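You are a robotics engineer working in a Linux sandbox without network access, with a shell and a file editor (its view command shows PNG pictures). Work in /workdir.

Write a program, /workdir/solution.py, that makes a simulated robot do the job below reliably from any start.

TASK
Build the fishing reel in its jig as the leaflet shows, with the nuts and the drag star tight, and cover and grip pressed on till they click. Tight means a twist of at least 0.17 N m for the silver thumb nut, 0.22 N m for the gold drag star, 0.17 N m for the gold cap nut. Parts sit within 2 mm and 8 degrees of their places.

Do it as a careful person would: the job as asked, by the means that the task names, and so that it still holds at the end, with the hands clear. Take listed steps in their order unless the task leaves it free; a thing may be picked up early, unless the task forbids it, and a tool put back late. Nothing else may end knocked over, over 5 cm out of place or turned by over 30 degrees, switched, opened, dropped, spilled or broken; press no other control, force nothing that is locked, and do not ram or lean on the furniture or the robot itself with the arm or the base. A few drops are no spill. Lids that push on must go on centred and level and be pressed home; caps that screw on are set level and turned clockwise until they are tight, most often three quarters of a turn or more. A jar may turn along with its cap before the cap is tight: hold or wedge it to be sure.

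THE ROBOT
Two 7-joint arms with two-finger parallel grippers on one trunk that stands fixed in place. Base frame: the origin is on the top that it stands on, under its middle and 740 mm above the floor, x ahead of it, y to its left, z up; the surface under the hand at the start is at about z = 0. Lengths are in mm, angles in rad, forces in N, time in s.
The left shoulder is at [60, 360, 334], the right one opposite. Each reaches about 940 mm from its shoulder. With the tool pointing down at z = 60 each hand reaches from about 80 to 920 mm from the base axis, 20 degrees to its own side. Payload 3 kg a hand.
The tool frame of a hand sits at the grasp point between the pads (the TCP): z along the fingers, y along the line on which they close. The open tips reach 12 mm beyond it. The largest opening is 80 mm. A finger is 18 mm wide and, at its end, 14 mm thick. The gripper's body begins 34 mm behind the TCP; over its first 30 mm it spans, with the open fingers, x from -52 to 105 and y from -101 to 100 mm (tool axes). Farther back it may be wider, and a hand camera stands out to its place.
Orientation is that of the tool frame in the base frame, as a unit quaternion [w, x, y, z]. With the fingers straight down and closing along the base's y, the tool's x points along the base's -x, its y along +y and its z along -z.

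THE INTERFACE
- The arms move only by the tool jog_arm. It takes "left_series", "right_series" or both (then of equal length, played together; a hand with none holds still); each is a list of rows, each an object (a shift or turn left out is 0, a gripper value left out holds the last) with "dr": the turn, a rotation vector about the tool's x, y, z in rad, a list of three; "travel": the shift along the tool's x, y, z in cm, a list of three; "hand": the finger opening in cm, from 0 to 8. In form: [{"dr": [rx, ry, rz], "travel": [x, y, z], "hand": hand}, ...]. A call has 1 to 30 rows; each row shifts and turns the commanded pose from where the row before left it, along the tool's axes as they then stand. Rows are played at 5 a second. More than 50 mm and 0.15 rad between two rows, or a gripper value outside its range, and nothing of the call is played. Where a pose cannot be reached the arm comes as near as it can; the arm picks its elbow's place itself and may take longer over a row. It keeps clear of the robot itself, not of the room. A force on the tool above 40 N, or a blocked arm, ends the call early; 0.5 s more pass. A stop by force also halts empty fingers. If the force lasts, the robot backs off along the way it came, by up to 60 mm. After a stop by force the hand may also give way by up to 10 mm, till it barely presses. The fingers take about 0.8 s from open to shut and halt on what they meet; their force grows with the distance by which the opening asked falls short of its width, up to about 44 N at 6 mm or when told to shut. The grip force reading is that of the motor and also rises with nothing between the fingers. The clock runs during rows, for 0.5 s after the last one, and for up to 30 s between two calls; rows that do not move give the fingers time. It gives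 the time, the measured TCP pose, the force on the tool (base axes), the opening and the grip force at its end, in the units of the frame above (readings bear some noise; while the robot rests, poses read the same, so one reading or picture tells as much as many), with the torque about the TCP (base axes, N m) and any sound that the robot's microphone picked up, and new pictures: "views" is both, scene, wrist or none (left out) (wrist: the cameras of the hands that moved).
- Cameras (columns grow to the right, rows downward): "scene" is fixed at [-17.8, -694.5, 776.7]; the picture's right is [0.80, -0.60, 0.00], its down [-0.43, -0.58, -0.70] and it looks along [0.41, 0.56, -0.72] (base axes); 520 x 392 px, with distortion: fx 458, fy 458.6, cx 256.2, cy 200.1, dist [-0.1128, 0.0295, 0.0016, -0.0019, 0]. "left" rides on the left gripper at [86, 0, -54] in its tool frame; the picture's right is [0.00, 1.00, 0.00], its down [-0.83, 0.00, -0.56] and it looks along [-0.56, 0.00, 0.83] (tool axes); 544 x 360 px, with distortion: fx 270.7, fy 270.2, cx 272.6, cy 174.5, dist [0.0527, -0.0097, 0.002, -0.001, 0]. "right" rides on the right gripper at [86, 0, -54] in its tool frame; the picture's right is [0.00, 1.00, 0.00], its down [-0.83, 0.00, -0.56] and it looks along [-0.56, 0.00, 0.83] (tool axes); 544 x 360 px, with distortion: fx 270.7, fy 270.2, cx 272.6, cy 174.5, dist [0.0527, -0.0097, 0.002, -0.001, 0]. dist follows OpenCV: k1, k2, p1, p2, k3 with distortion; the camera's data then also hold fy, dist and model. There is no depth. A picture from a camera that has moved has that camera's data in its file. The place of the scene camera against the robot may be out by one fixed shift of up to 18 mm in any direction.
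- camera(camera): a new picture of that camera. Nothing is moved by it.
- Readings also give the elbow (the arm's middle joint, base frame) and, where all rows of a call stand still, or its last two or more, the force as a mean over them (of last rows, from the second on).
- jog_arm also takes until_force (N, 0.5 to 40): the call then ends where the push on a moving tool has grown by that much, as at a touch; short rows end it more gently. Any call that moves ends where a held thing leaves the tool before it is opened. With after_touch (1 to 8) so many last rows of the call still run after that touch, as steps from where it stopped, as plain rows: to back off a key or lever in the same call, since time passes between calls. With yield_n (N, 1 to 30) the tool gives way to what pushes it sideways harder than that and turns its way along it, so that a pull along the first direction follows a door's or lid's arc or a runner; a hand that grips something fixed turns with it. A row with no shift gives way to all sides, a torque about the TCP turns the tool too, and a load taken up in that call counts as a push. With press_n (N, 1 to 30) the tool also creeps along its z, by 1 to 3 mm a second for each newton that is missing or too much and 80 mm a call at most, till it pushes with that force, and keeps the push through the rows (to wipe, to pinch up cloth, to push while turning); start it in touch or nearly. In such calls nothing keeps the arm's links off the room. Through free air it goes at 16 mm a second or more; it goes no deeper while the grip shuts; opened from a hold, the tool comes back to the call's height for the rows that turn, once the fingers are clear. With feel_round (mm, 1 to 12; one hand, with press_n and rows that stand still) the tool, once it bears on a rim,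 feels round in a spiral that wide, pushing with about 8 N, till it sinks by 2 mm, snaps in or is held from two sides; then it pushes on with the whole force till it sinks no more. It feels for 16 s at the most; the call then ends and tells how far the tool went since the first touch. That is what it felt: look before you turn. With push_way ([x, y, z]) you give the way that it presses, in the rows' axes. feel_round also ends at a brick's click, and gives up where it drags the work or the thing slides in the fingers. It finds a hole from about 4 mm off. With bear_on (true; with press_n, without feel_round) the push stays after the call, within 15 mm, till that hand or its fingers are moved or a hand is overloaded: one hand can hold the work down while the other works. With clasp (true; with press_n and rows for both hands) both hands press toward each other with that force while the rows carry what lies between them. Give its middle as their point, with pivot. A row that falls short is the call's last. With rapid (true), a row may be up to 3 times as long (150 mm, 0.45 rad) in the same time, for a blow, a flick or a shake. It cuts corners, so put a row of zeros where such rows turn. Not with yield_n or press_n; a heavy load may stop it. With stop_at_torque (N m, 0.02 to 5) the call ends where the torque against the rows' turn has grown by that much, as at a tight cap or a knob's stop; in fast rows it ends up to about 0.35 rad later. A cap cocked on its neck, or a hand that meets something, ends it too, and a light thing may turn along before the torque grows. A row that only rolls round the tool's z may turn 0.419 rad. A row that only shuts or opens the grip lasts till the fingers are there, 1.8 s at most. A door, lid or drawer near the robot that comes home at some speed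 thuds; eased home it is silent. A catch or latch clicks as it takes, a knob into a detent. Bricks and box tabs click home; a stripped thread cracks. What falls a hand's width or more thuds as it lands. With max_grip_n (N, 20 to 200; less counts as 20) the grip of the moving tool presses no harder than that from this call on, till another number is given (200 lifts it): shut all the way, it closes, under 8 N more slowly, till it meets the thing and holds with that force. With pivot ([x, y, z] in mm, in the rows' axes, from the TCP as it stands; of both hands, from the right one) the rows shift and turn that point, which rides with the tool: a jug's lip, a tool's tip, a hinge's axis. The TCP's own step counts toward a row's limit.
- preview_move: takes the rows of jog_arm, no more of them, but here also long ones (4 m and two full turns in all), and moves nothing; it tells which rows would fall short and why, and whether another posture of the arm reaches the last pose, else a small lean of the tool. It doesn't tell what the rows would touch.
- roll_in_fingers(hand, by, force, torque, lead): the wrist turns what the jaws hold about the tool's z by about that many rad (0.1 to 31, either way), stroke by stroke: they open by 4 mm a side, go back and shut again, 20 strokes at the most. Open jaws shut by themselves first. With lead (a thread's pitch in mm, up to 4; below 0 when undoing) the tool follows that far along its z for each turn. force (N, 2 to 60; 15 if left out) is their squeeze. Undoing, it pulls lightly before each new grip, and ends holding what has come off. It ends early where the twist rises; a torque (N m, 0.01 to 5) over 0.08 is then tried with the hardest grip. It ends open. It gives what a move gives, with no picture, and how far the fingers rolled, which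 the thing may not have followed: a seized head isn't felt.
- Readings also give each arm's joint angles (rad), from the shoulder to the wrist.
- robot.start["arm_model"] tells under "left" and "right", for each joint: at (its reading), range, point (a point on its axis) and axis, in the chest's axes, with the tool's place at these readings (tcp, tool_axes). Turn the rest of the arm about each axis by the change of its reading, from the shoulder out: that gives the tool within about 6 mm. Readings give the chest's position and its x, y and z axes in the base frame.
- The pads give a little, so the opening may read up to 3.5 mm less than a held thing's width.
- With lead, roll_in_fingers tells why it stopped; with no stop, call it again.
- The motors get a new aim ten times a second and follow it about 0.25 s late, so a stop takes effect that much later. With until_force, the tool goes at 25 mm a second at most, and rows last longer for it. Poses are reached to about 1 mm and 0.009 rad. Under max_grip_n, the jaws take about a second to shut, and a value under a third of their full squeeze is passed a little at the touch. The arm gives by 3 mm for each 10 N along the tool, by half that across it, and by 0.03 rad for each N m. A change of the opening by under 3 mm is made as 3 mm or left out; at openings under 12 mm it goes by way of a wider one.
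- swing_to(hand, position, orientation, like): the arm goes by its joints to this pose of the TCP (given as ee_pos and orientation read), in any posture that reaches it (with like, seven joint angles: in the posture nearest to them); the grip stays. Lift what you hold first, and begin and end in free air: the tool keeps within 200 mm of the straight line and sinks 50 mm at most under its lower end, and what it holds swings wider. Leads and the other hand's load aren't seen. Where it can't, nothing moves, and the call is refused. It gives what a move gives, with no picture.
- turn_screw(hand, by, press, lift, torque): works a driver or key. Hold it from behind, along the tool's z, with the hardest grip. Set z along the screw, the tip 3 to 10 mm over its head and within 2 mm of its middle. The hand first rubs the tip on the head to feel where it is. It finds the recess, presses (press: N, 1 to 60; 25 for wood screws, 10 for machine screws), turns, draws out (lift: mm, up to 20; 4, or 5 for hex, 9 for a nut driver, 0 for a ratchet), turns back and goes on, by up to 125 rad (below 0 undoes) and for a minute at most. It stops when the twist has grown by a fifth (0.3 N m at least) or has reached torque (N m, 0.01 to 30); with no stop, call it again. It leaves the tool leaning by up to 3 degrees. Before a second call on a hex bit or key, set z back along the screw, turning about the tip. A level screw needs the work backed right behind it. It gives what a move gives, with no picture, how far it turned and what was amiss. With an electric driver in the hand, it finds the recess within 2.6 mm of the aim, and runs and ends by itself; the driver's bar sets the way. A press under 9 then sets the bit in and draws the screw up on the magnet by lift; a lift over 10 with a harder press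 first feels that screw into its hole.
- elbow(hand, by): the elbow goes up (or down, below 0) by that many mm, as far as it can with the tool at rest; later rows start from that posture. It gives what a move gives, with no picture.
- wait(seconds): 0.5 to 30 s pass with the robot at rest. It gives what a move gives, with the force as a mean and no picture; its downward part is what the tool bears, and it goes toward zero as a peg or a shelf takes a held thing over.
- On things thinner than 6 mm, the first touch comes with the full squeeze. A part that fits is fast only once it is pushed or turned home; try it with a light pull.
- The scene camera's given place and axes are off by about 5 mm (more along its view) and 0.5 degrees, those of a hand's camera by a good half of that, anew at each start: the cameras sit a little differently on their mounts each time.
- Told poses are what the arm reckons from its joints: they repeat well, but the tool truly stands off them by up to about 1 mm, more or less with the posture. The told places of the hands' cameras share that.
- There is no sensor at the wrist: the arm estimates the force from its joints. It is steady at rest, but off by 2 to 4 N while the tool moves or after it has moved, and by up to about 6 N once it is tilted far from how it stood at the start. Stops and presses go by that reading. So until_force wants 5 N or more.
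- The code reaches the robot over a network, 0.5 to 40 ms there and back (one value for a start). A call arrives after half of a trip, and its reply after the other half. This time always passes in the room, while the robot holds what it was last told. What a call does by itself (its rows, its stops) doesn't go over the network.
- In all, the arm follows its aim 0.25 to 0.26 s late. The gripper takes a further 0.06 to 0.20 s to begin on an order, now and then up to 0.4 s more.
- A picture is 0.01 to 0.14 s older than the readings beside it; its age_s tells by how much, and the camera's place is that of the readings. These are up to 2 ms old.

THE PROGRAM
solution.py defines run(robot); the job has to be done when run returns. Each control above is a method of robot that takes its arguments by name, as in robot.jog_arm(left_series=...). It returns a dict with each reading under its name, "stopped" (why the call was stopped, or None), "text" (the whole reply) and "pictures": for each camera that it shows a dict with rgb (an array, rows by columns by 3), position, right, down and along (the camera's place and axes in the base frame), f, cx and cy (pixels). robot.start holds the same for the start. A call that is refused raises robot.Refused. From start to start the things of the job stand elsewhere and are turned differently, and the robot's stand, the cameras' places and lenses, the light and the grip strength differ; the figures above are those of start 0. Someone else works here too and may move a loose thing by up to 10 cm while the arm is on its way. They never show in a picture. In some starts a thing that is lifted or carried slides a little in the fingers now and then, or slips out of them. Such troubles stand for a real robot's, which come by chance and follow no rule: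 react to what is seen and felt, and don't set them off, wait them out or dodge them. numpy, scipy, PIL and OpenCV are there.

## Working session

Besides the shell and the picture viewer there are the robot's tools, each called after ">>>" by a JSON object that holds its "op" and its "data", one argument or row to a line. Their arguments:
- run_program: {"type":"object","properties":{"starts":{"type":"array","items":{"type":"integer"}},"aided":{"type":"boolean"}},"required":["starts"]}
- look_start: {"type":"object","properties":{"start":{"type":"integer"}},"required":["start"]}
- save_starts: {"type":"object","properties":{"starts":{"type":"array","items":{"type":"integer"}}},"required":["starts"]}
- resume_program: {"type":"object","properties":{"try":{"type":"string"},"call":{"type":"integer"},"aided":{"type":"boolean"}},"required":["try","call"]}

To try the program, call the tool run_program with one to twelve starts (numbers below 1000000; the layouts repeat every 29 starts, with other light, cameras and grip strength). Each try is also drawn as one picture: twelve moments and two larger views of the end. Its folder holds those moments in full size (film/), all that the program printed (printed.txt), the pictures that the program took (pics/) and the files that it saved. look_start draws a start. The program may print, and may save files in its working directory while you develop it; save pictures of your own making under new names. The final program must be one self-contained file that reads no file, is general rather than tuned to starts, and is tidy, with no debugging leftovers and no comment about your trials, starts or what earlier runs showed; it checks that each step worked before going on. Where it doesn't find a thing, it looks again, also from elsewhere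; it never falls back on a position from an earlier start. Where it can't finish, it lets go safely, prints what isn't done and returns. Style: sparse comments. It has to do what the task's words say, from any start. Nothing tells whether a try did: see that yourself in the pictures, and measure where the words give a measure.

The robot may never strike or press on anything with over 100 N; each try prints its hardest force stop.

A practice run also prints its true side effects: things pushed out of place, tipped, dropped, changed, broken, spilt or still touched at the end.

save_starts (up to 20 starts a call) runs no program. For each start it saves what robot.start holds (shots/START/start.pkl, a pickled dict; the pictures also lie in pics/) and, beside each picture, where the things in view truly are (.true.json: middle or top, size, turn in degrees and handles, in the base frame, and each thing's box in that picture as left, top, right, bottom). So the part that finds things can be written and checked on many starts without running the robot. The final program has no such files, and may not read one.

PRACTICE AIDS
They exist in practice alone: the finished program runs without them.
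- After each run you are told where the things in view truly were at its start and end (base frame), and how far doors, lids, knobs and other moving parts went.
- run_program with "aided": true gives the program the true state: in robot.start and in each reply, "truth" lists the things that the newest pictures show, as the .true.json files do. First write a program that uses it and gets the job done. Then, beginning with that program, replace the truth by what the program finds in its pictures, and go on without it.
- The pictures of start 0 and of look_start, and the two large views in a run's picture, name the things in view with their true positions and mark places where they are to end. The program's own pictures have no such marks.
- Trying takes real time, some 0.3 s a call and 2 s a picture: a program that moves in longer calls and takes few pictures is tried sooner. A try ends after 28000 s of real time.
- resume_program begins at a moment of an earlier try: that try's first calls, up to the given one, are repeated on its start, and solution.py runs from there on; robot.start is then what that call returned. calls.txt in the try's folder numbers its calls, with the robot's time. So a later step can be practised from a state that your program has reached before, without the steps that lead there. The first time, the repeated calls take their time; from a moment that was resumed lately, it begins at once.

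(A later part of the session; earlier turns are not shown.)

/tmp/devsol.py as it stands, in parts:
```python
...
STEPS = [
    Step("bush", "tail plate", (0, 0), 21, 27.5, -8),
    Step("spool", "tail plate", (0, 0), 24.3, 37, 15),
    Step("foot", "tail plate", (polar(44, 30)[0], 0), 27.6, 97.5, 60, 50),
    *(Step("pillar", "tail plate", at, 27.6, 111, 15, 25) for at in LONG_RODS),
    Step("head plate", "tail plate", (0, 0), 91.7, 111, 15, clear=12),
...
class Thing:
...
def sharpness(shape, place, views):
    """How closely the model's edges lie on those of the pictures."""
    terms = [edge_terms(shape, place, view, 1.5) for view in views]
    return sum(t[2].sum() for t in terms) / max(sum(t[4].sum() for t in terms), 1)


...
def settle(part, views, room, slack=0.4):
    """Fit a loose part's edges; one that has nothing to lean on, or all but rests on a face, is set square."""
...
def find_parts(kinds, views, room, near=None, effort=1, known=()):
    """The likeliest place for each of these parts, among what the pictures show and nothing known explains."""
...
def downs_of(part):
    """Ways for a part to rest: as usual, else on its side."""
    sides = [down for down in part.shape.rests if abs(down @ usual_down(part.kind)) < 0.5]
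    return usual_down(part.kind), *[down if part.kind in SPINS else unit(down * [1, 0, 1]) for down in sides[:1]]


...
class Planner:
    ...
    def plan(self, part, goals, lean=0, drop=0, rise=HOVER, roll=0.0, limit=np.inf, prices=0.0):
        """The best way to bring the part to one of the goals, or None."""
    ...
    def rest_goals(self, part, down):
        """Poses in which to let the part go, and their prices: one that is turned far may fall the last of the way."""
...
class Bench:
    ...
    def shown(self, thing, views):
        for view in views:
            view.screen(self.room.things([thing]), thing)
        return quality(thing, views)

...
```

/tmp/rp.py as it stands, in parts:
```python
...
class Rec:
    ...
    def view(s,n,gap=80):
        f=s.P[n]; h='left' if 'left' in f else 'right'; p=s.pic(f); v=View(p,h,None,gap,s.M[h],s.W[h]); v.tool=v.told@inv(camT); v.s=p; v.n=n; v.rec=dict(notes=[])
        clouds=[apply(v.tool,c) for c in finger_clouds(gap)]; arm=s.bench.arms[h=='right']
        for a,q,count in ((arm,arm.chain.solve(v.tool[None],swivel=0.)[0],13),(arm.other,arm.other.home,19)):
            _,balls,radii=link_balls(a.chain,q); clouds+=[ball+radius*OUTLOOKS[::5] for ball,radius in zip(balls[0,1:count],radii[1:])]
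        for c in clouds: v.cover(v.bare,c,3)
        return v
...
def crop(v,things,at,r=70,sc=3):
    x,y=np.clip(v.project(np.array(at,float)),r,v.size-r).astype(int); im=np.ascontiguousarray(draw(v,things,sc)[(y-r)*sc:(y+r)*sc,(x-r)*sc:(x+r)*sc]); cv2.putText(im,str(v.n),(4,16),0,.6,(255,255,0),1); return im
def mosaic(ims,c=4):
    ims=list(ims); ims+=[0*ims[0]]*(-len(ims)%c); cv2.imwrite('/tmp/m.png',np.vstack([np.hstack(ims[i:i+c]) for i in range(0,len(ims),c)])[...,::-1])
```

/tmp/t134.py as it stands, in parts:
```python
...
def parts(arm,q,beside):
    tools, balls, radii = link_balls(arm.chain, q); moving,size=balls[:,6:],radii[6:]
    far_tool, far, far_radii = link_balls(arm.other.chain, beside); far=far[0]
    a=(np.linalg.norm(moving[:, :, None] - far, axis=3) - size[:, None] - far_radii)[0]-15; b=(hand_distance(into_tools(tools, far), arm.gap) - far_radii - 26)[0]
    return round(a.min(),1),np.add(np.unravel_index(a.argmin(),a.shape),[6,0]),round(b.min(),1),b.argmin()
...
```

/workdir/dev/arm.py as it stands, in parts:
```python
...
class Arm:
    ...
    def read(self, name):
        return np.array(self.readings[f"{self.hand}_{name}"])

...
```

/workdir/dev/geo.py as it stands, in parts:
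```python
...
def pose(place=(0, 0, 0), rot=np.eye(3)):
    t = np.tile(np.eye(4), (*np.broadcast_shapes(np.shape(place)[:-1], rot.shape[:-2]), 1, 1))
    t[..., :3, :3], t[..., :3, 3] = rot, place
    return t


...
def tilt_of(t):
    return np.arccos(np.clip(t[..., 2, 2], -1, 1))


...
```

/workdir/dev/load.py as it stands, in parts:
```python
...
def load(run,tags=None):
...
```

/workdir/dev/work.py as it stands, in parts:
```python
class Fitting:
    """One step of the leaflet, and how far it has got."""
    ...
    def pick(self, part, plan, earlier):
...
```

```bash
cd /workdir; cat dev/arm.py dev/room.py
```

```text
CLUTTER, GENTLE = 110.0, 20


class Trouble(Exception):
    """A step did not go as planned."""


class Refusal(Trouble):
    """The robot turned a call down and did not move."""


class Cramped(Trouble):
    """There is no way to do it with the usual margins."""


class Arm:
    def __init__(self, robot, readings, hand, room):
        self.robot, self.readings, self.hand, self.room = robot, readings, hand, room
        self.side = 1 if hand == "left" else -1
        self.chain = Chain(readings["arm_model"][hand], np.array(readings["chest position"]), readings["chest axes"])
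        self.aim = self.tool
        self.mount, self.white = np.eye(4), white_of(readings["pictures"][hand])
        room.trunk.append(Thing("arm base", pose(self.chain.point[0] * [1, 1, 0])))
        self.other = self.load = self.load_pose = self.load_seen = self.load_gap = self.load_down = None
        self.shut, self.clicks, self.shunned, self.daring = False, 0, [], 0
        rests = [pose([x, y * self.side, z], DOWN) for x, y, z in ((320, 360, 660), (390, 330, 380), (330, 40, 380))]
        self.rests = self.chain.solve(np.array(rests), swivel=0.0)[0]
        self.home = self.rests[0]

    def read(self, name):
        return np.array(self.readings[f"{self.hand}_{name}"])

    @property
    def tool(self):
        return pose(self.read("ee_pos"), Rotation.from_quat(self.read("orientation"), scalar_first=True).as_matrix())

    @property
    def joints(self):
        return self.read("joint angles")

    @property
    def gap(self):
        return float(self.read("finger_gap"))

    @property
    def parked(self):
        return np.abs(self.joints - self.home).max() < 0.15

    def call(self, name, **arguments):
        try:
            reply = getattr(self.robot, name)(**arguments)
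        except self.robot.Refused as refusal:
            raise Refusal(f"{name} was refused: {refusal}") from None
        self.readings.update(reply)
        self.clicks += any(sound in str(reply.get("heard")) for sound in ("snap", "click"))
        return reply

    def look(self):
        picture = self.call("camera", camera=self.hand)["pictures"][self.hand]
        view = View(picture, self.hand, self.tool, self.gap, self.mount, self.white)
        clouds = [apply(self.tool, cloud) for cloud in finger_clouds(self.gap)] + [apply(self.other.tool, BODY_CORNERS)]
        for arm, count in ((self, 13), (self.other, 19)):
            _, balls, radii = link_balls(arm.chain, arm.joints)
            clouds += [ball + radius * OUTLOOKS[::5] for ball, radius in zip(balls[0, 1:count], radii[1:])]
        for cloud in clouds:
            view.cover(view.bare, cloud, 3)
        return view

    def path(self, goals, step, twist):
        poses = [self.aim]
        for goal in goals:
            at = poses[-1]
            shift, rot = goal[:3, 3] - at[:3, 3], rotvec(at[:3, :3].T @ goal[:3, :3])
            n = int(max(1, np.ceil(np.linalg.norm(shift) / step - 0.01), np.ceil(np.linalg.norm(rot) / twist)))
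            share = np.arange(1, n + 1)[:, None] / n
            poses += list(pose(at[:3, 3] + share * shift, at[:3, :3] @ turn(share * rot)))
        return np.array(poses)

    def jog(self, *goals, step=30.0, twist=0.14, **options):
        """Straight moves through the goals; the reply tells whether they were stopped."""
        poses = self.path(goals, step, twist)
        frames = poses @ pose(options.get("pivot", (0, 0, 0)))
        rows = [{"dr": rotvec(move[:3, :3]).tolist(), "travel": (move[:3, 3] / 10).tolist()} for move in inv(frames[:-1]) @ frames[1:]]
        for i in range(0, len(rows), 30):
            reply = self.call("jog_arm", **{f"{self.hand}_series": rows[i:i + 30]}, **options)
            short = "out of reach" in reply["text"]
            if reply["stopped"] or short:
                poses = self.path(goals, 0.2, 0.003)
                poses = poses[[np.linalg.norm((poses - self.tool)[:, :3] * [60, 60, 60, 1], axis=(1, 2)).argmin()]]
                break
        self.aim = poses[-1]
        if short or "measured" in (reply["stopped"] or "") or np.linalg.norm((self.aim - self.tool)[:3, 3]) > 15:
            self.aim = self.tool
        self.mind_load()
        return reply

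    def move(self, *goals, **options):
        reply = self.jog(*goals, **options)
        if reply["stopped"] or np.linalg.norm(self.tool[:3, 3] - goals[-1][:3, 3]) > 4:
            raise Trouble(f"the {self.hand} arm did not get through: {reply['stopped'] or 'out of reach'}")

    def grip(self, gap, force=GENTLE):
        self.call("jog_arm", **{f"{self.hand}_series": [{"hand": float(np.clip(gap, 0, 80)) / 10}]}, max_grip_n=force)
        self.shut = gap == 0

    @property
    def lost_load(self):
        return bool(self.load) and self.gap < self.load_gap - 2

    def mind_load(self):
        if self.lost_load:
            raise Trouble(f"the {self.load.kind} slipped out")

    def link_rooms(self, q, beside):
        """Distances of the arm from the walls and tall things, and from where the robot would stop it for its own sake."""
        tools, balls, radii = link_balls(self.chain, q)
        moving, size, tall = balls[:, 6:], radii[6:], self.room.points([self.load])
        room = np.minimum(self.room.wall_distance(moving) - np.repeat([22, 7], [7, 6]) + self.daring / 2, moving[..., 2] - 15)
        room = np.minimum(room, cKDTree(tall[tall[:, 2] > 40]).query(moving, distance_upper_bound=150)[0]) - size
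        far_tool, far, far_radii = link_balls(self.other.chain, beside)
        far = np.vstack([far[0], apply(far_tool[0], np.array([[0, -65, -70], [0, 65, -70], [85, 0, -65], [0, 0, -20]]))])
        far_radii = np.r_[far_radii, 58, 58, 32, 55]
        apart = (np.linalg.norm(moving[:, :, None] - far, axis=3) - size[:, None] - far_radii).min((1, 2)) - 18
        own = [(np.linalg.norm(balls[:, 13:, None] - balls[:, None, :7], axis=3) - radii[13:, None] - radii[:7]).min(2) - 30,
               hand_distance(into_tools(tools, balls[:, :11]), self.gap) - radii[:11] - np.repeat([22, 0], [3, 8]),
               hand_distance(into_tools(tools, far), self.gap) - far_radii - 26]
        return np.c_[room.min(1), np.minimum(apart, np.hstack(own).min(1) + self.daring)]

    def link_room(self, q, beside):
        return self.link_rooms(q, beside).min(1)

    def postures(self, goals, swivels):
        """A posture for each tool pose, and its cost (infinite where there is none)."""
        best, cost = np.zeros((len(goals), 7)), np.full(len(goals), np.inf)
        for swivel in swivels:
            todo = np.flatnonzero(cost > 0.3 + abs(swivel) / 2)
            if not len(todo):
                break
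            q, slack = self.chain.solve(goals[todo], swivel=swivel)
            room = self.link_room(q, self.other.home)
            new = abs(swivel) / 2 + 6 * np.maximum(0, 0.25 - slack) + np.maximum(0, 25 - room) / 12
            tucked = np.maximum(0, 300 - np.linalg.norm((goals[todo, :3, 3] - self.chain.point[0])[:, :2], axis=1))
            new += tucked / np.where(np.abs(q[:, 4]) > 2, 25, 50)
            new += sum(8 * (np.abs(q - bad)[:, :6].max(1) < 0.3) for bad in self.shunned)
            new[(slack < 0.04) | (room < 2)] = np.inf
            better = new < cost[todo]
            best[todo[better]], cost[todo[better]] = q[better], new[better]
        return best, cost

    def tool_room(self, tools):
        """Distance of the hand and its load from the things on the bench."""
        points = self.room.points([self.load])
        room = np.minimum(*self.room.hand_room(tools, self.gap, points))
        if self.load:
            held = from_tools(tools @ self.load_pose, self.load.shape.shell[::3])
            room = np.minimum(room, cKDTree(points).query(held, distance_upper_bound=30)[0].min(1) - 2)
            room = np.minimum(room, np.minimum(held[..., 2] - self.room.floor(held, 3), self.room.wall_distance(held)).min(1))
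        return room

    def free_rooms(self, q, beside):
        return np.c_[self.tool_room(self.chain.forward(q)[0]), self.link_rooms(q, beside) + 8]

    def free_room(self, q, beside):
        return self.free_rooms(q, beside).min(1)

    def waypoints(self, q, count):
        """Postures above and behind this one, and so many random ones round it."""
        tool = self.chain.forward(q)[0][0]
        out = unit((tool[:3, 3] - self.chain.point[0]) * [1, 1, 0])
        shifts = [up * Z + far * out for up, far in product((50, 130, 230), (-50, 0, 60, 140))]
        shifts += [-50 * tool[:3, 2], -130 * tool[:3, 2], *RANDOM.normal(40 * Z, 50, (count, 3))]
        found, slack = self.chain.solve(shifted(tool, np.array(shifts)), q, rounds=25)
        bent = q + (self.rests[1] - q) * RANDOM.random((count, 1)) * 0.6 + RANDOM.normal(0, 0.3, (count, 7))
        return np.vstack([found[slack > 0.03], bent[self.chain.slack(bent).min(1) > 0.1]])

    def route(self, goal):
        """Postures between which the arm can swing clear of everything, ending with the goal."""
        for count, margin in ((0, 15), (30, 15), (60, 10)):
            nodes = np.vstack([self.joints, goal, self.rests, self.waypoints(self.joints, count), self.waypoints(goal, count)])
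            rooms = self.free_rooms(nodes, self.other.joints)
            keep = (rooms.min(1) > margin - 3) | (np.arange(len(nodes)) < 2)
            path = self.connect(nodes[keep], rooms[keep] - 3, margin)
            if path:
                return nodes[keep][path[1:]]
        raise Cramped(f"the {self.hand} arm has no free way")

    def connect(self, nodes, rooms, margin):
        """The shortest free chain of nodes from the first to the second; only close to a node may it be as tight as there."""
        tools = self.chain.forward(nodes)[0]
        lowest = from_tools(tools @ self.load_pose, self.load.shape.corners)[..., 2].min(1) if self.load else np.inf
        depth = np.clip(CLUTTER - np.minimum(tools[:, 2, 3] - 15, lowest), 0, 30)
        across = np.linalg.norm(tools[:, None, :2, 3] - tools[:, :2, 3], axis=2)
        length, checked = np.linalg.norm(nodes[:, None] - nodes, axis=2) + 0.6 + across * (depth[:, None] + depth) / 2500, set()
        for _ in range(250):
            total, before = dijkstra(length, indices=0, return_predecessors=True)
            if np.isinf(total[1]):
                break
            path = [1]
            while path[0]:
                path.insert(0, before[path[0]])
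            for a, b in set(zip(path, path[1:])) - checked:
                n = int(4 + np.linalg.norm(tools[a, :3, 3] - tools[b, :3, 3]) / 12 + np.abs(nodes[a] - nodes[b]).max() * 10)
                ramp = 1.5 * np.arange(n)[:, None]
                need = np.minimum(np.minimum(rooms[a] + ramp, rooms[b] + ramp[::-1]), margin)
                need[:, -1] = need.min(1)
                if (self.free_rooms(np.linspace(nodes[a], nodes[b], n), self.other.joints) < need).any():
                    length[a, b] = length[b, a] = 0
                else:
                    checked.add((a, b))
            if checked.issuperset(zip(path, path[1:])):
                return path
        return None

    @contextmanager
    def relying_on(self, q):
        """A posture with which things go wrong is shunned from then on."""
        try:
            yield
        except Trouble:
            self.shunned.append(q)
            raise

    def travel(self, q, tool=None):
        with self.relying_on(q):
            if not any(self.follow(self.route(q), tool) for _ in range(4)):
                raise Trouble(f"the {self.hand} arm does not keep to its way")

    def follow(self, nodes, tool):
        """Go through the postures in short swings; False if the robot bends the arm otherwise on the way."""
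        stops = [self.joints]
        for node in nodes:
            stops += list(np.linspace(stops[-1], node, int(np.abs(node - stops[-1])[:6].max() / 0.9) + 2)[1:])
        for last, stop in zip(stops, stops[1:]):
            if np.abs(np.subtract(*link_balls(self.chain, [self.joints, last])[1])).max() > 40:
                return False
            way = self.chain.forward(np.linspace(self.joints, stop, 6)[1:])[0]
            if tool is not None and stop is stops[-1]:
                way[-1] = tool
            try:
                self.swing(way[-1], stop)
            except Refusal:
                self.move(*way)
        return True

    def swing(self, goal, q):
        reply = self.call("swing_to", hand=self.hand, position=goal[:3, 3].tolist(), like=q.tolist(),
                          orientation=Rotation.from_matrix(goal[:3, :3]).as_quat(scalar_first=True).tolist())
        self.aim = self.tool if reply["stopped"] else goal
        if reply["stopped"]:
            raise Trouble(f"the {self.hand} arm was stopped: {reply['stopped']}")
        self.mind_load()

    def park(self):
        if not self.parked:
            self.travel(self.home)
def within(points, cloud, margin):
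    """Those of the points that lie in the box round the cloud."""
    for axis in (2, 1, 0):
        points = points[(points[:, axis] > cloud[..., axis].min() - margin) & (points[:, axis] < cloud[..., axis].max() + margin)]
    return points


class Thing:
    def __init__(self, kind, place, score=0.0):
        self.kind, self.shape, self.pose, self.score = kind, shape_of(kind), place, score

    @property
    def middle(self):
        return apply(self.pose, self.shape.middle)

    @property
    def points(self):
        return apply(self.pose, self.shape.shell)

    def touches(self, other):
        return (np.linalg.norm(self.middle - other.middle) < self.shape.radius + other.shape.radius + 3
                and cKDTree(other.points).query(self.points[::2], distance_upper_bound=3.5)[0].min() < 3.5)

    def lies_in(self, other):
        """Whether a good part of this body lies within the other's outline."""
        if np.linalg.norm(self.middle - other.middle) > 90:
            return False
        points, facets = apply(inv(other.pose) @ self.pose, self.shape.skin[::5]), other.shape.facets
        return (points @ facets[:, :3].T + facets[:, 3] < 3).all(1).mean() > 0.3


class Assembly:
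    """Things that sit on each other, as one shape for the fit of edges."""

    def __init__(self, things, place):
        self.members, self.outlooks = [(thing.shape, inv(place) @ thing.pose) for thing in things], []
        self.point = np.vstack([apply(own, shape.point) for shape, own in self.members])
        self.tangent = np.vstack([shape.tangent @ own[:3, :3].T for shape, own in self.members])
        self.length, self.middle = np.hstack([shape.length for shape, _ in self.members]), np.zeros(3)

    def seen_edges(self, eye):
        for earlier, index in self.outlooks:
            if np.linalg.norm(eye - earlier) < 20:
                return index, None
        starts = np.cumsum([0] + [len(shape.point) for shape, _ in self.members])
        index = np.hstack([start + shape.seen_edges(apply(inv(own), eye))[0] for start, (shape, own) in zip(starts, self.members)])
        for start, end, (shape, own) in zip(starts, starts[1:], self.members):
            points = self.point[index] + 1.5 * unit(eye - self.point[index])
            index = index[(index >= start) & (index < end) | ~shape.hides(apply(inv(own), points), apply(inv(own), eye))]
        self.outlooks.append((eye, index))
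        return index, None


class Room:
    """What is known to stand on the bench."""

    def __init__(self):
        self.jig = self.leaflet = None
        self.trunk, self.boards, self.parts, self.built = [Thing("post", pose()), Thing("pole", pose())], [], [], []
        self.mat, self.voids = np.array([[0.0, -500], [630, 590]]), []

    def things(self, without=()):
        return [t for t in (self.jig, self.leaflet, *self.trunk, *self.boards, *self.parts, *self.built)
                if t and t not in without]

    def fitted(self, kind):
        return next(thing for thing in self.built if thing.kind == kind)

    def remove(self, thing):
        for group in (self.parts, self.built):
            group[:] = [t for t in group if t is not thing]

    def seats(self, kind):
        board, spots = SEATS.get(kind, (0, []))
        return apply(self.boards[board].pose, np.reshape(spots, (-1, 3)))

    def floor(self, points, margin=0.0):
        """Height of the flat top under each point."""
        height = np.zeros(points.shape[:-1])
        for slab in filter(None, (*self.boards, self.jig)):
            (dx, dy, top), local = slab.shape.clouds[0].max(0), np.abs(apply(inv(slab.pose), points))
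            height = np.maximum(height, top * ((local[..., 0] < dx + margin) & (local[..., 1] < dy + margin)))
        return height

    def plain_floor(self, thing, same):
        """The height on which a thing must rest squarely, if it has nothing to lean on."""
        for seat in self.seats(thing.kind):
            if np.linalg.norm(thing.middle - thing.shape.middle - seat) < 3.5:
                return None if any(thing.touches(t) for t in self.parts if t is not same) else seat[2]
        heights = np.r_[self.floor(thing.points, 2), self.floor(thing.points, -2)]
        if np.ptp(heights) == 0 and not any(thing.touches(t) for t in self.things([same])):
            return heights[0]

    def wall_distance(self, points):
        return np.minimum(self.mat[1, 0] - points[..., 0], self.mat[1, 1] - points[..., 1])

    def on_bench(self, points):
        return ((points[..., :2] > self.mat[0]) & (points[..., :2] < self.mat[1])).all(-1)

    def points(self, without=()):
        """The surfaces to keep clear of; the leaflet's place is known only roughly."""
        clouds = [thing.points for thing in self.things([self.leaflet, *without])]
        if self.leaflet:
            clouds.append(apply(self.leaflet.pose, self.leaflet.shape.shell * [1, 1.03, 1.04] - 10 * X))
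        return np.vstack(clouds)

    def hand_room(self, tools, gap, points, cap=20.0):
        """For each tool pose: the hand's distance from things and walls, and its height over the flat tops."""
        room, over = np.full((2, len(tools)), cap)
        for boxes, corners, spare in ((BODY_BOXES, BODY_CORNERS, 1), (FINGER_BOXES, np.vstack(finger_clouds(gap)), 0)):
            corners = from_tools(tools, corners)
            over = np.minimum(over, (corners[..., 2] - self.floor(corners, 2)).min(1) - spare)
            room = np.minimum(room, self.wall_distance(corners).min(1) - 5)
            around = within(points, corners, cap)
            for i in range(0, len(tools) if len(around) else 0, 16):
                near = within(around, corners[i:i + 16], cap)
                if len(near):
                    near = into_tools(tools[i:i + 16], near[::2] if spare and len(near) > 600 else near)
                    if not spare:
                        near[..., 1] = np.abs(near[..., 1]) - gap / 2
                    room[i:i + 16] = np.minimum(room[i:i + 16], box_distance(near, boxes).min(1) - spare)
        return room, over
```

```bash
cd /workdir; cat > /tmp/u2.py <<'EOF'
import sys
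exec(open('/tmp/rp.py').read())
run,kind=sys.argv[1],sys.argv[2]
t=time.time()
R=Rec(run); room=R.room
due=[k for k,s in enumerate(STEPS) if s.kind==kind][0]
room.built+= [Thing('frame' if s.kind=='head plate' else s.kind, room.jig.pose@pose([*s.at,s.seat])) for s in STEPS[:due]]
if kind=='crank':
    room.parts=[Thing('cap',pose([321,-91,0])),Thing('grip',pose([360,-335,10]))]
    ims=[]; best=None
    for k in range(0,18,3):
        V=[R.view(n) for n in R.C[len(R.C)-k-3:len(R.C)-k]]
        for p in find_parts([kind],V,room,np.array([447,-79,8.])):
            R.bench.shown(p,V); p=settle(p,V,room); s=sharpness(p.shape,p.pose,V)
            print(k,p.middle,np.degrees(tilt_of(p.pose)),p.pose[2,:3],s,flush=True)
            ims+=[crop(v,[p],[447,-79,8],80,2) for v in V]
            if best is None or s>best[0]: best=s,p
    mosaic(ims,6); part=best[1]; pickle.dump([part.pose],open(f'/tmp/{run}_part.pkl','wb'))
else:
    room.parts=[Thing('grip',pose([296,-164,10]))]
    part=Thing(kind,pickle.load(open(f'/tmp/{run}_part.pkl','rb'))[0])
room.parts.append(part)
F=Fitting(STEPS[due],R.bench)
for daring in (0,14):
    for a in R.bench.arms: a.daring=daring
    for down in (*downs_of(part), max(part.shape.rests,key=lambda d:-part.pose[2,:3]@d)):
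        goals,prices=F.planner.rest_goals(part,down); plan=len(goals) and F.planner.plan(part,goals,drop=3,prices=prices)
        print(daring,down,len(goals),plan and (plan.cost,plan.arm.hand,plan.pick[:3,2],plan.pick_joints,plan.goal[:3,3]),round(time.time()-t),flush=True)
EOF
(timeout 60 python3 /tmp/u2.py 045_start98 cap > /tmp/a.log 2>&1 &) ; timeout 60 python3 /tmp/u2.py 045_start89 crank > /tmp/b.log 2>&1; cat /tmp/a.log /tmp/b.log; ls -ld --time-style=+%H:%M runs/03[4-9]* runs/04* | awk '{print $6,$7}' | tr '\n' ';'
```

```text
0 [-0. -0. -1.] 108 None 5
0 [-1. -0. -0.] 216 (11.580798523100459, 'right', array([ 0.51, -0.49, -0.71]), array([ 0.61,  1.16,  1.07,  1.96, -1.32,  1.76,  0.  ]), array([ 513.46, -191.05,   13.87])) 23
0 [-0.  0.  1.] 36 (8.672597483994249, 'right', array([ 0.51, -0.49, -0.71]), array([ 0.61,  1.16,  1.07,  1.96, -1.32,  1.76,  0.  ]), array([165.  , -20.08,  14.  ])) 38
14 [-0. -0. -1.] 108 None 38
0 [439.94 -83.33  22.98] 13.454796280466566 [0.16 0.17 0.97] 0.33307220809677135
3 [446.92 -79.73   7.14] 139.3579395673101 [ 0.15 -0.63 -0.76] 0.6015444318650149
6 [446.83 -82.29   3.33] 152.9872911034827 [ 0.16 -0.43 -0.89] 0.382395778237728
9 [436.62 -88.79  23.43] 40.21249784161884 [-0.15 -0.63  0.76] 0.45952308626094235
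12 [447.07 -79.68   7.03] 138.95699971279046 [ 0.16 -0.64 -0.75] 0.5381039987481439
15 [440.72 -83.27  23.45] 10.212651406424012 [0.16 0.08 0.98] 0.30779160182692383
0 [-0. -0. -1.] 180 None 12
0 [-0. -1. -0.] 180 None 26
08:55 runs/034_start41;09:29 runs/034_start42;08:25 runs/034_start44;09:07 runs/034_start46;08:57 runs/034_start47;08:58 runs/034_start72;08:19 runs/034_start74;11:18 runs/035_start32;11:21 runs/035_start36;11:35 runs/035_start44;11:50 runs/035_start58;11:26 runs/035_start63;11:40 runs/035_start66;12:01 runs/035_start74;14:14 runs/036_start63;16:43 runs/037_start58;16:45 runs/037_start59;16:39 runs/037_start60;16:44 runs/037_start67;16:40 runs/037_start69;16:59 runs/037_start71;16:39 runs/037_start75;21:25 runs/038_start101;21:11 runs/038_start91;21:20 runs/038_start95;22:38 runs/039_start19;22:22 runs/039_start20;22:38 runs/039_start21;22:31 runs/039_start22;22:45 runs/039_start23;23:56 runs/040_start24;23:51 runs/040_start25;23:25 runs/040_start26;23:47 runs/040_start27;23:52 runs/040_start28;00:51 runs/041_start24;00:50 runs/041_start26;00:47 runs/041_start53;02:07 runs/042_start48;02:21 runs/042_start49;02:10 runs/042_start51;02:10 runs/042_start55;02:16 runs/042_start82;03:42 runs/043_start100;03:10 runs/043_start103;03:29 runs/043_start87;03:22 runs/043_start92;03:34 runs/043_start96;05:08 runs/044_start111;05:04 runs/044_start132;04:57 runs/044_start50;04:52 runs/044_start54;05:02 runs/044_start57;06:20 runs/045_start52;06:08 runs/045_start56;06:14 runs/045_start88;06:21 runs/045_start89;06:33 runs/045_start98;
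```

View /tmp/m.png

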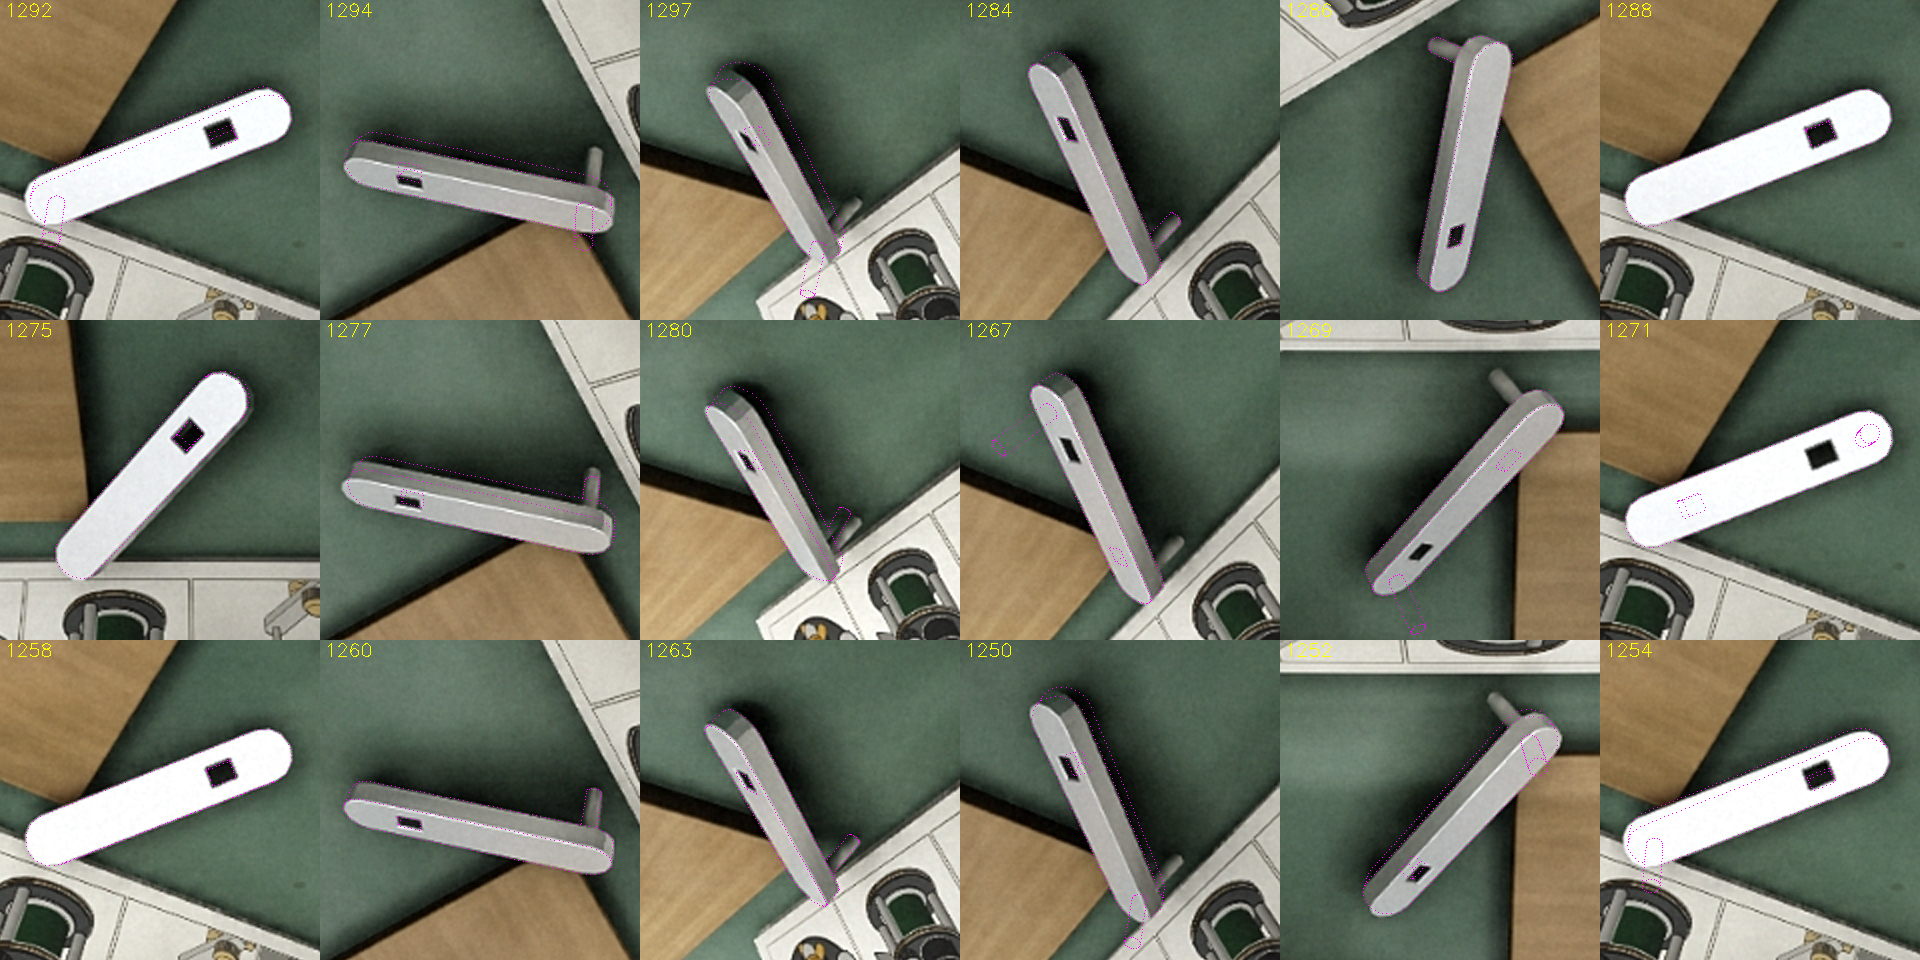

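```bash
cd /workdir; cat dev/find.py
```

```text
FLAT, TRIALS = np.array([1, 1, 0, 0, 0, 0.01]), 4000


def total(shape, places, views):
    return tally(shape, places, views)[0]


def find_fixture(kind, xs, ys, yaws, views, stance=np.eye(4)):
    shape, grid = shape_of(kind), lattice(xs, ys, deg(yaws)).reshape(-1, 3)
    places = pose(grid * [1, 1, 0]) @ spin(grid[:, 2]) @ stance
    place, _ = climb(lambda p: total(shape, p, views), places, np.zeros(3), 10 * FLAT, 14)
    return Thing(kind, refine(shape, place, views, 8 * FLAT, (8, 8, 6, 6, 4, 3, 2, 1.5), 0.7))


def find_mat(views, centre):
    """The corners of the mat: walls stand at its far and left sides."""
    reach, corners = np.arange(0, 900, 3), np.zeros((2, 2))
    for corner, axis, sign, across in ((1, 0, 1, 450), (1, 1, 1, 150), (0, 1, -1, 150)):
        cells = lattice(sign * reach, np.arange(-across, across, 10), [0])[:, :, 0][..., [axis, 1 - axis, 2]] + centre
        other = sum(view.evidence[view.cells(view.project(cells))][..., 2 * OTHER + 1] * 1.0 * view.shows(cells) for view in views)
        corners[corner, axis] = centre[axis] + sign * reach[np.cumsum(other.sum(1)).argmin()]
    return corners


def quality(thing, views):
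    """How well the pictures bear the thing out, and in how many of them it shows."""
    evidence, most, shown = tally(thing.shape, thing.pose[None], views)[:, 0]
    return evidence / max(most, 1), shown


def aloft(place):
    return place is not None and place[2] > DECK - 5


def convincing(part, views):
    if aloft(part.middle) and sharpness(part.shape, part.pose, views) < 0.23:
        return False
    faint = part.kind == "black washer" or part.kind == "pillar" and abs(part.pose[2, 2]) > 0.8
    fit, shown = quality(part, views)
    return fit > (0.15 if faint else {"pinion": 0.2, "grip": 0.2, "foot": 0.27}.get(part.kind, 0.35)) and shown > 0.4


def vanished(part, views):
    """Whether the pictures fail to bear the part out and show the bare bench in its place."""
    cells = [(view, view.cells(view.project(apply(part.pose, part.shape.skin)))) for view in views]
    other = np.hstack([view.evidence[at][view.free[at] > 0, 2 * OTHER + 1] for view, at in cells] + [0])
    return quality(part, views)[0] < 0.1 and other.mean() < (60 if part.shape.radius > 15 else 0)


def sharpness(shape, place, views):
    """How closely the model's edges lie on those of the pictures."""
    terms = [edge_terms(shape, place, view, 1.5) for view in views]
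    return sum(t[2].sum() for t in terms) / max(sum(t[4].sum() for t in terms), 1)


def likeness(kind, place, views):
    return sharpness(shape_of(kind), place, views) + 0.5 * quality(Thing(kind, place), views)[0]


def turned_to_holes(place, views, centre, angles):
    """The head plate turned about a point of its own, so that its holes lie on those in the pictures."""
    rings = np.vstack([np.c_[circle(r, *at), np.full(20, 10)] for at in LONG_RODS + SHORT_RODS for r in (1.3, 4.4)])
    places, worth = place @ pose([*centre, 0]) @ spin(deg(angles)) @ inv(pose([*centre, 0])), np.zeros(len(angles))
    for view in views:
        cells = view.cells(view.project(from_tools(places, rings).reshape(-1, 4, 2, 20, 3)))
        step = np.linalg.norm(np.median(np.diff(view.tone[cells], axis=2)[:, :, 0], 2), axis=2) * view.free[cells].all((2, 3))
        worth += (step / (step + 0.5)).sum(1)
    return places[worth.argmax()] if worth.max() > np.median(worth) + 1 else place


def calibrate(jig, views):
    """Fit the jig and the place of one hand's camera to each other."""
    mount, fits = views[0].mount, []

    def for_mounts(mounts):
        return sum(match(jig.shape, view.frame @ inv(view.told @ mounts) @ place, view)[0] for view in views)

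    for quarter in range(4):
        place, mount[:] = jig.pose @ spin(quarter * np.pi / 2), np.eye(4)
        for size in (1, 0.5):
            place = climb(lambda p: total(jig.shape, p, views), place[None], np.zeros(3), 3 * size * FLAT, 6)[0]
            mount[:] = climb(for_mounts, mount[None].copy(), np.zeros(3), size * np.array([2, 2, 3, 0.004, 0.004, 0.004]), 6)[0]
        place = refine(jig.shape, place, views, 3 * FLAT, (4, 3, 3, 2, 2, 1.5, 1.5, 1.5), 0.3, (3, 3, 5, 0.01, 0.01, 0.01))
        fits.append((sharpness(jig.shape, place, views), place, mount.copy()))
    fit, jig.pose, mount[:] = max(fits, key=lambda f: f[0])
    return fit


def guesses(shape, usual, views, room, count, level):
    """Random resting places that put a point of the body on a pixel of its material; any extra ones lean more."""
    downs = shape.rests[RANDOM.integers(len(shape.rests), size=count)]
    downs[::2] = usual
    stood = unit(np.cross(downs, -Z) + 1e-6 * X) * np.arccos(-downs[:, 2:])
    leans = RANDOM.normal(size=(count, 3)) * [1, 1, 0] * RANDOM.choice([0, 0.25], (count, 1))
    leans[TRIALS:] = RANDOM.normal(size=(count - TRIALS, 3)) * [0.5, 0.5, 0]
    rots = turn(leans) @ turn(RANDOM.uniform(0, 7, (count, 1)) * Z) @ turn(stood)
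    picks = RANDOM.integers(len(shape.skin), size=(count, 24))
    picks = picks[np.arange(count), np.minimum(shape.skin_normal[picks] @ rots[:, 2, :, None], 0.6).argmax(1)[:, 0]]
    spots, lowest = (rots @ shape.skin[picks, :, None])[..., 0], (rots[:, 2] @ shape.corners.T).min(1)
    places = []
    for material in np.unique(shape.skin_material):
        found = [np.argwhere((view.evidence[..., 2 * material] > 20) & (view.free > 0)) for view in views]
        owner, pixels = np.repeat(np.arange(len(views)), [len(f) for f in found]), np.vstack(found)[:, ::-1]
        ours = np.flatnonzero(shape.skin_material[picks] == material)
        drawn = RANDOM.integers(max(len(pixels), 1), size=len(ours))
        for k in np.unique(owner[drawn] if len(pixels) else []):
            which, eye, rays = ours[owner[drawn] == k], views[k].eye, views[k].rays(pixels[drawn[owner[drawn] == k]])
            rise = spots[which, 2] - lowest[which]
            height = points = rise + level
            for _ in range(2):
                points = eye + rays * ((height - eye[2]) / np.minimum(rays[:, 2], -0.1))[:, None]
                height = rise + np.maximum(room.floor(points), level) + RANDOM.exponential(2, len(which))
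            places.append(pose(points - spots[which], rots[which])[room.on_bench(points)])
    return np.vstack(places + [np.zeros((0, 4, 4))])


def merit(kind, places, views, room, hope=0.0):
    """The pictures' evidence for each place, less a share where the body would float, sink or lean."""
    shape = shape_of(kind)
    corners = from_tools(places, shape.corners[::max(1, len(shape.corners) // 30)])
    over_deck = corners[..., 2].min(1) - DECK
    gap = np.where(over_deck > -15, over_deck, (corners[..., 2] - room.floor(corners, -3)).min(1))
    lean = np.arccos(np.clip((-places[:, 2, :3] @ np.vstack([shape.rests, -Z]).T).max(1), -1, 1))
    doubt = 0.03 * np.maximum(-gap - 1, 0) + 0.01 * np.maximum(gap - 1, 0) + lean * shape.high[2] / 250
    doubt += 0.02 * np.minimum(tilt_of(places), 1.5) + ~room.on_bench(corners).all(1)
    evidence, most, shown = tally(shape, places, views)
    return (evidence + (hope - doubt) * most) / (shown + 0.7)


def laid(part, downs):
    """The part turned about its middle onto the nearest of these faces, and that face."""
    down = max(downs, key=lambda d: -part.pose[2, :3] @ d)
    return Thing(part.kind, pose(part.middle, align(part.pose[:3, :3] @ down, -Z)) @ pose(-part.middle) @ part.pose), down


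def settle(part, views, room, slack=0.4):
    """Fit a loose part's edges; one that has nothing to lean on, or all but rests on a face, is set square."""
    shape = part.shape
    part.pose = refine(shape, part.pose, views, (2, 2, 2, 0.15, 0.15, 0.15), slack=slack)
    square, down = laid(part, np.vstack([shape.rests, -Z]))
    floor = room.plain_floor(square, part)
    lean = np.arccos(np.clip(-part.pose[2, :3] @ down, -1, 1))
    if not 0.01 < abs(down[2]) < 0.999 and lean < (0.05 if floor is None else 0.3):
        if floor is not None:
            square.pose[2, 3] += floor - apply(square.pose, shape.corners)[:, 2].min()
        part.pose = refine(shape, square.pose, views, (1, 1, 1 if floor is None else 0.2, 0, 0, 0.1), (3, 2, 1.5, 1.5), slack)
    if part.kind == "head plate":
        part.pose = turned_to_holes(part.pose, views, (0, 0), np.arange(-180, 180))
    part.score = merit(part.kind, part.pose[None], views, room)[0] * (0.3 + sharpness(shape, part.pose, views))
    return part


def likelier(one, other, views):
    """Of two fits, the better one, going mostly by the edges that they do not share."""
    sums = np.zeros((2, 2))
    for view in views:
        terms = [edge_terms(part.shape, part.pose, view, 1.5) for part in (one, other)]
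        for row, (points, _, weights, _, spans), (rival, *_) in zip(sums, terms, terms[::-1]):
            own = cKDTree(view.project(rival)).query(view.project(points))[0] > 2.5
            row += weights[own].sum(), spans[own].sum()
    marks = [one.score, other.score] * (0.25 + sums[:, 0] / (sums[:, 1] + 10))
    return (one, other)[marks.argmax()]


def right_way_round(part, views, room):
    """The part as it was found, or else turned in much the same space, if the pictures bear that out better."""
    if part.kind in (*REVERSIBLE, "spool", "head plate"):
        return part
    centre, spread = part.shape.middle, np.repeat([2, 0.25], 3)
    turns = turn(np.pi * np.eye(3)) if part.kind in SPINS else np.array([align(Z, way) for way in OUTLOOKS[::14]])
    places = [climb(lambda p: merit(part.kind, p, views, room), place[None], centre, spread, 8)[0]
              for place in part.pose @ pose(centre, turns) @ pose(-centre)]
    best, *rivals = sorted([part] + [settle(Thing(part.kind, place), views, room) for place in places], key=lambda t: -t.score)
    for rival in rivals:
        if rival.score > 0.7 * best.score and (part.kind in SPINS or tilt_of(inv(best.pose) @ rival.pose) > 1):
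            best = likelier(best, rival, views)
    return best


def seated(kind, views, room, near):
    """Parts that stand on their pegs on the boards: there is no doubt what they are."""
    found = []
    for seat in room.seats(kind):
        part = Thing(kind, pose(seat))
        if near is None or np.linalg.norm(part.middle - near) < 30:
            part.pose = climb(lambda p: total(part.shape, p, views), part.pose[None], np.zeros(3), 1.5 * FLAT, 5)[0]
            if quality(part, views)[0] > 0.1:
                found.append(settle(part, views, room))
                part.score += 1000
    return found


def candidates(kind, views, room, near, effort, known):
    shape, found = shape_of(kind), seated(kind, views, room, near)
    places = np.vstack([guesses(shape, usual_down(kind), views, room, effort * TRIALS, DECK * aloft(near)), *known])
    spread = np.repeat([2 + shape.radius / 12, 0.25], 3)
    if effort > 1 and not aloft(near):
        places = np.vstack([places, breed(lambda p: merit(kind, p, views, room, 0.6), places, shape.middle, spread)])
    middles = from_tools(places, shape.middle[None])[:, 0]
    scores = merit(kind, places, views, room)
    if near is not None:
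        scores[np.linalg.norm(middles - near, axis=1) > (55 if aloft(near) else 15 + shape.radius / 2)] = -np.inf
    for void in room.voids if near is None else ():
        scores[np.linalg.norm(middles - void, axis=1) < 20] = -np.inf
    for _ in range(1 + min(effort, 3) if kind in LARGE else 6):
        if not (scores > 0).any():
            break
        close = np.linalg.norm(middles - middles[scores.argmax()], axis=1) < max(16, 0.7 * shape.radius)
        own, fits = [view for view in views if view.frames(middles[scores.argmax()], shape.radius)], []
        for group in (close & (tilt_of(places) < 0.8), close & (tilt_of(places) >= 0.8)):
            if group.any():
                fits.append(climb(lambda p: merit(kind, p, own, room), places[group], shape.middle, spread, 12))
        found += [settle(Thing(kind, place), own, room) for place, score in fits if score > 0.7 * max(f[1] for f in fits)]
        scores[close] = -np.inf
    return [part for part in found if not any(part.lies_in(t) for t in (room.leaflet, *room.trunk, *room.parts))
            and convincing(part, views)]


def find_parts(kinds, views, room, near=None, effort=1, known=()):
    """The likeliest place for each of these parts, among what the pictures show and nothing known explains."""
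    region = lattice(*(room.mat + [[0, 10], [-12, -12]]).T, [0]).reshape(-1, 3)
    if aloft(near):
        ring = circle(62, *room.jig.pose[:2, 3])
        region = np.vstack([np.c_[ring, np.full(len(ring), DECK + rise)] for rise in (0, 30)])
    for view in views:
        view.screen(room.things(), level=DECK + 2 if aloft(near) else -np.inf)
        outside = np.ones_like(view.free)
        view.cover(outside, region, 0)
        view.free[outside > 0] = 0
    found = [thing for kind in set(kinds) for thing in candidates(kind, views, room, near, effort, known)]
    found, sites = sorted(found, key=lambda t: -t.score), []
    table = np.zeros((len(kinds), len(found) + len(kinds)))
    picks = {}
    for thing in found:
        site = next((i for i, other in enumerate(sites) if thing.lies_in(other) or other.lies_in(thing)), len(sites))
        sites += [thing] * (site == len(sites))
        for row in np.flatnonzero(np.array(kinds) == thing.kind):
            if thing.score > table[row, site]:
                table[row, site], picks[row, site] = thing.score, thing
    return [picks[pair] for pair in zip(*linear_sum_assignment(-table)) if pair in picks]
```

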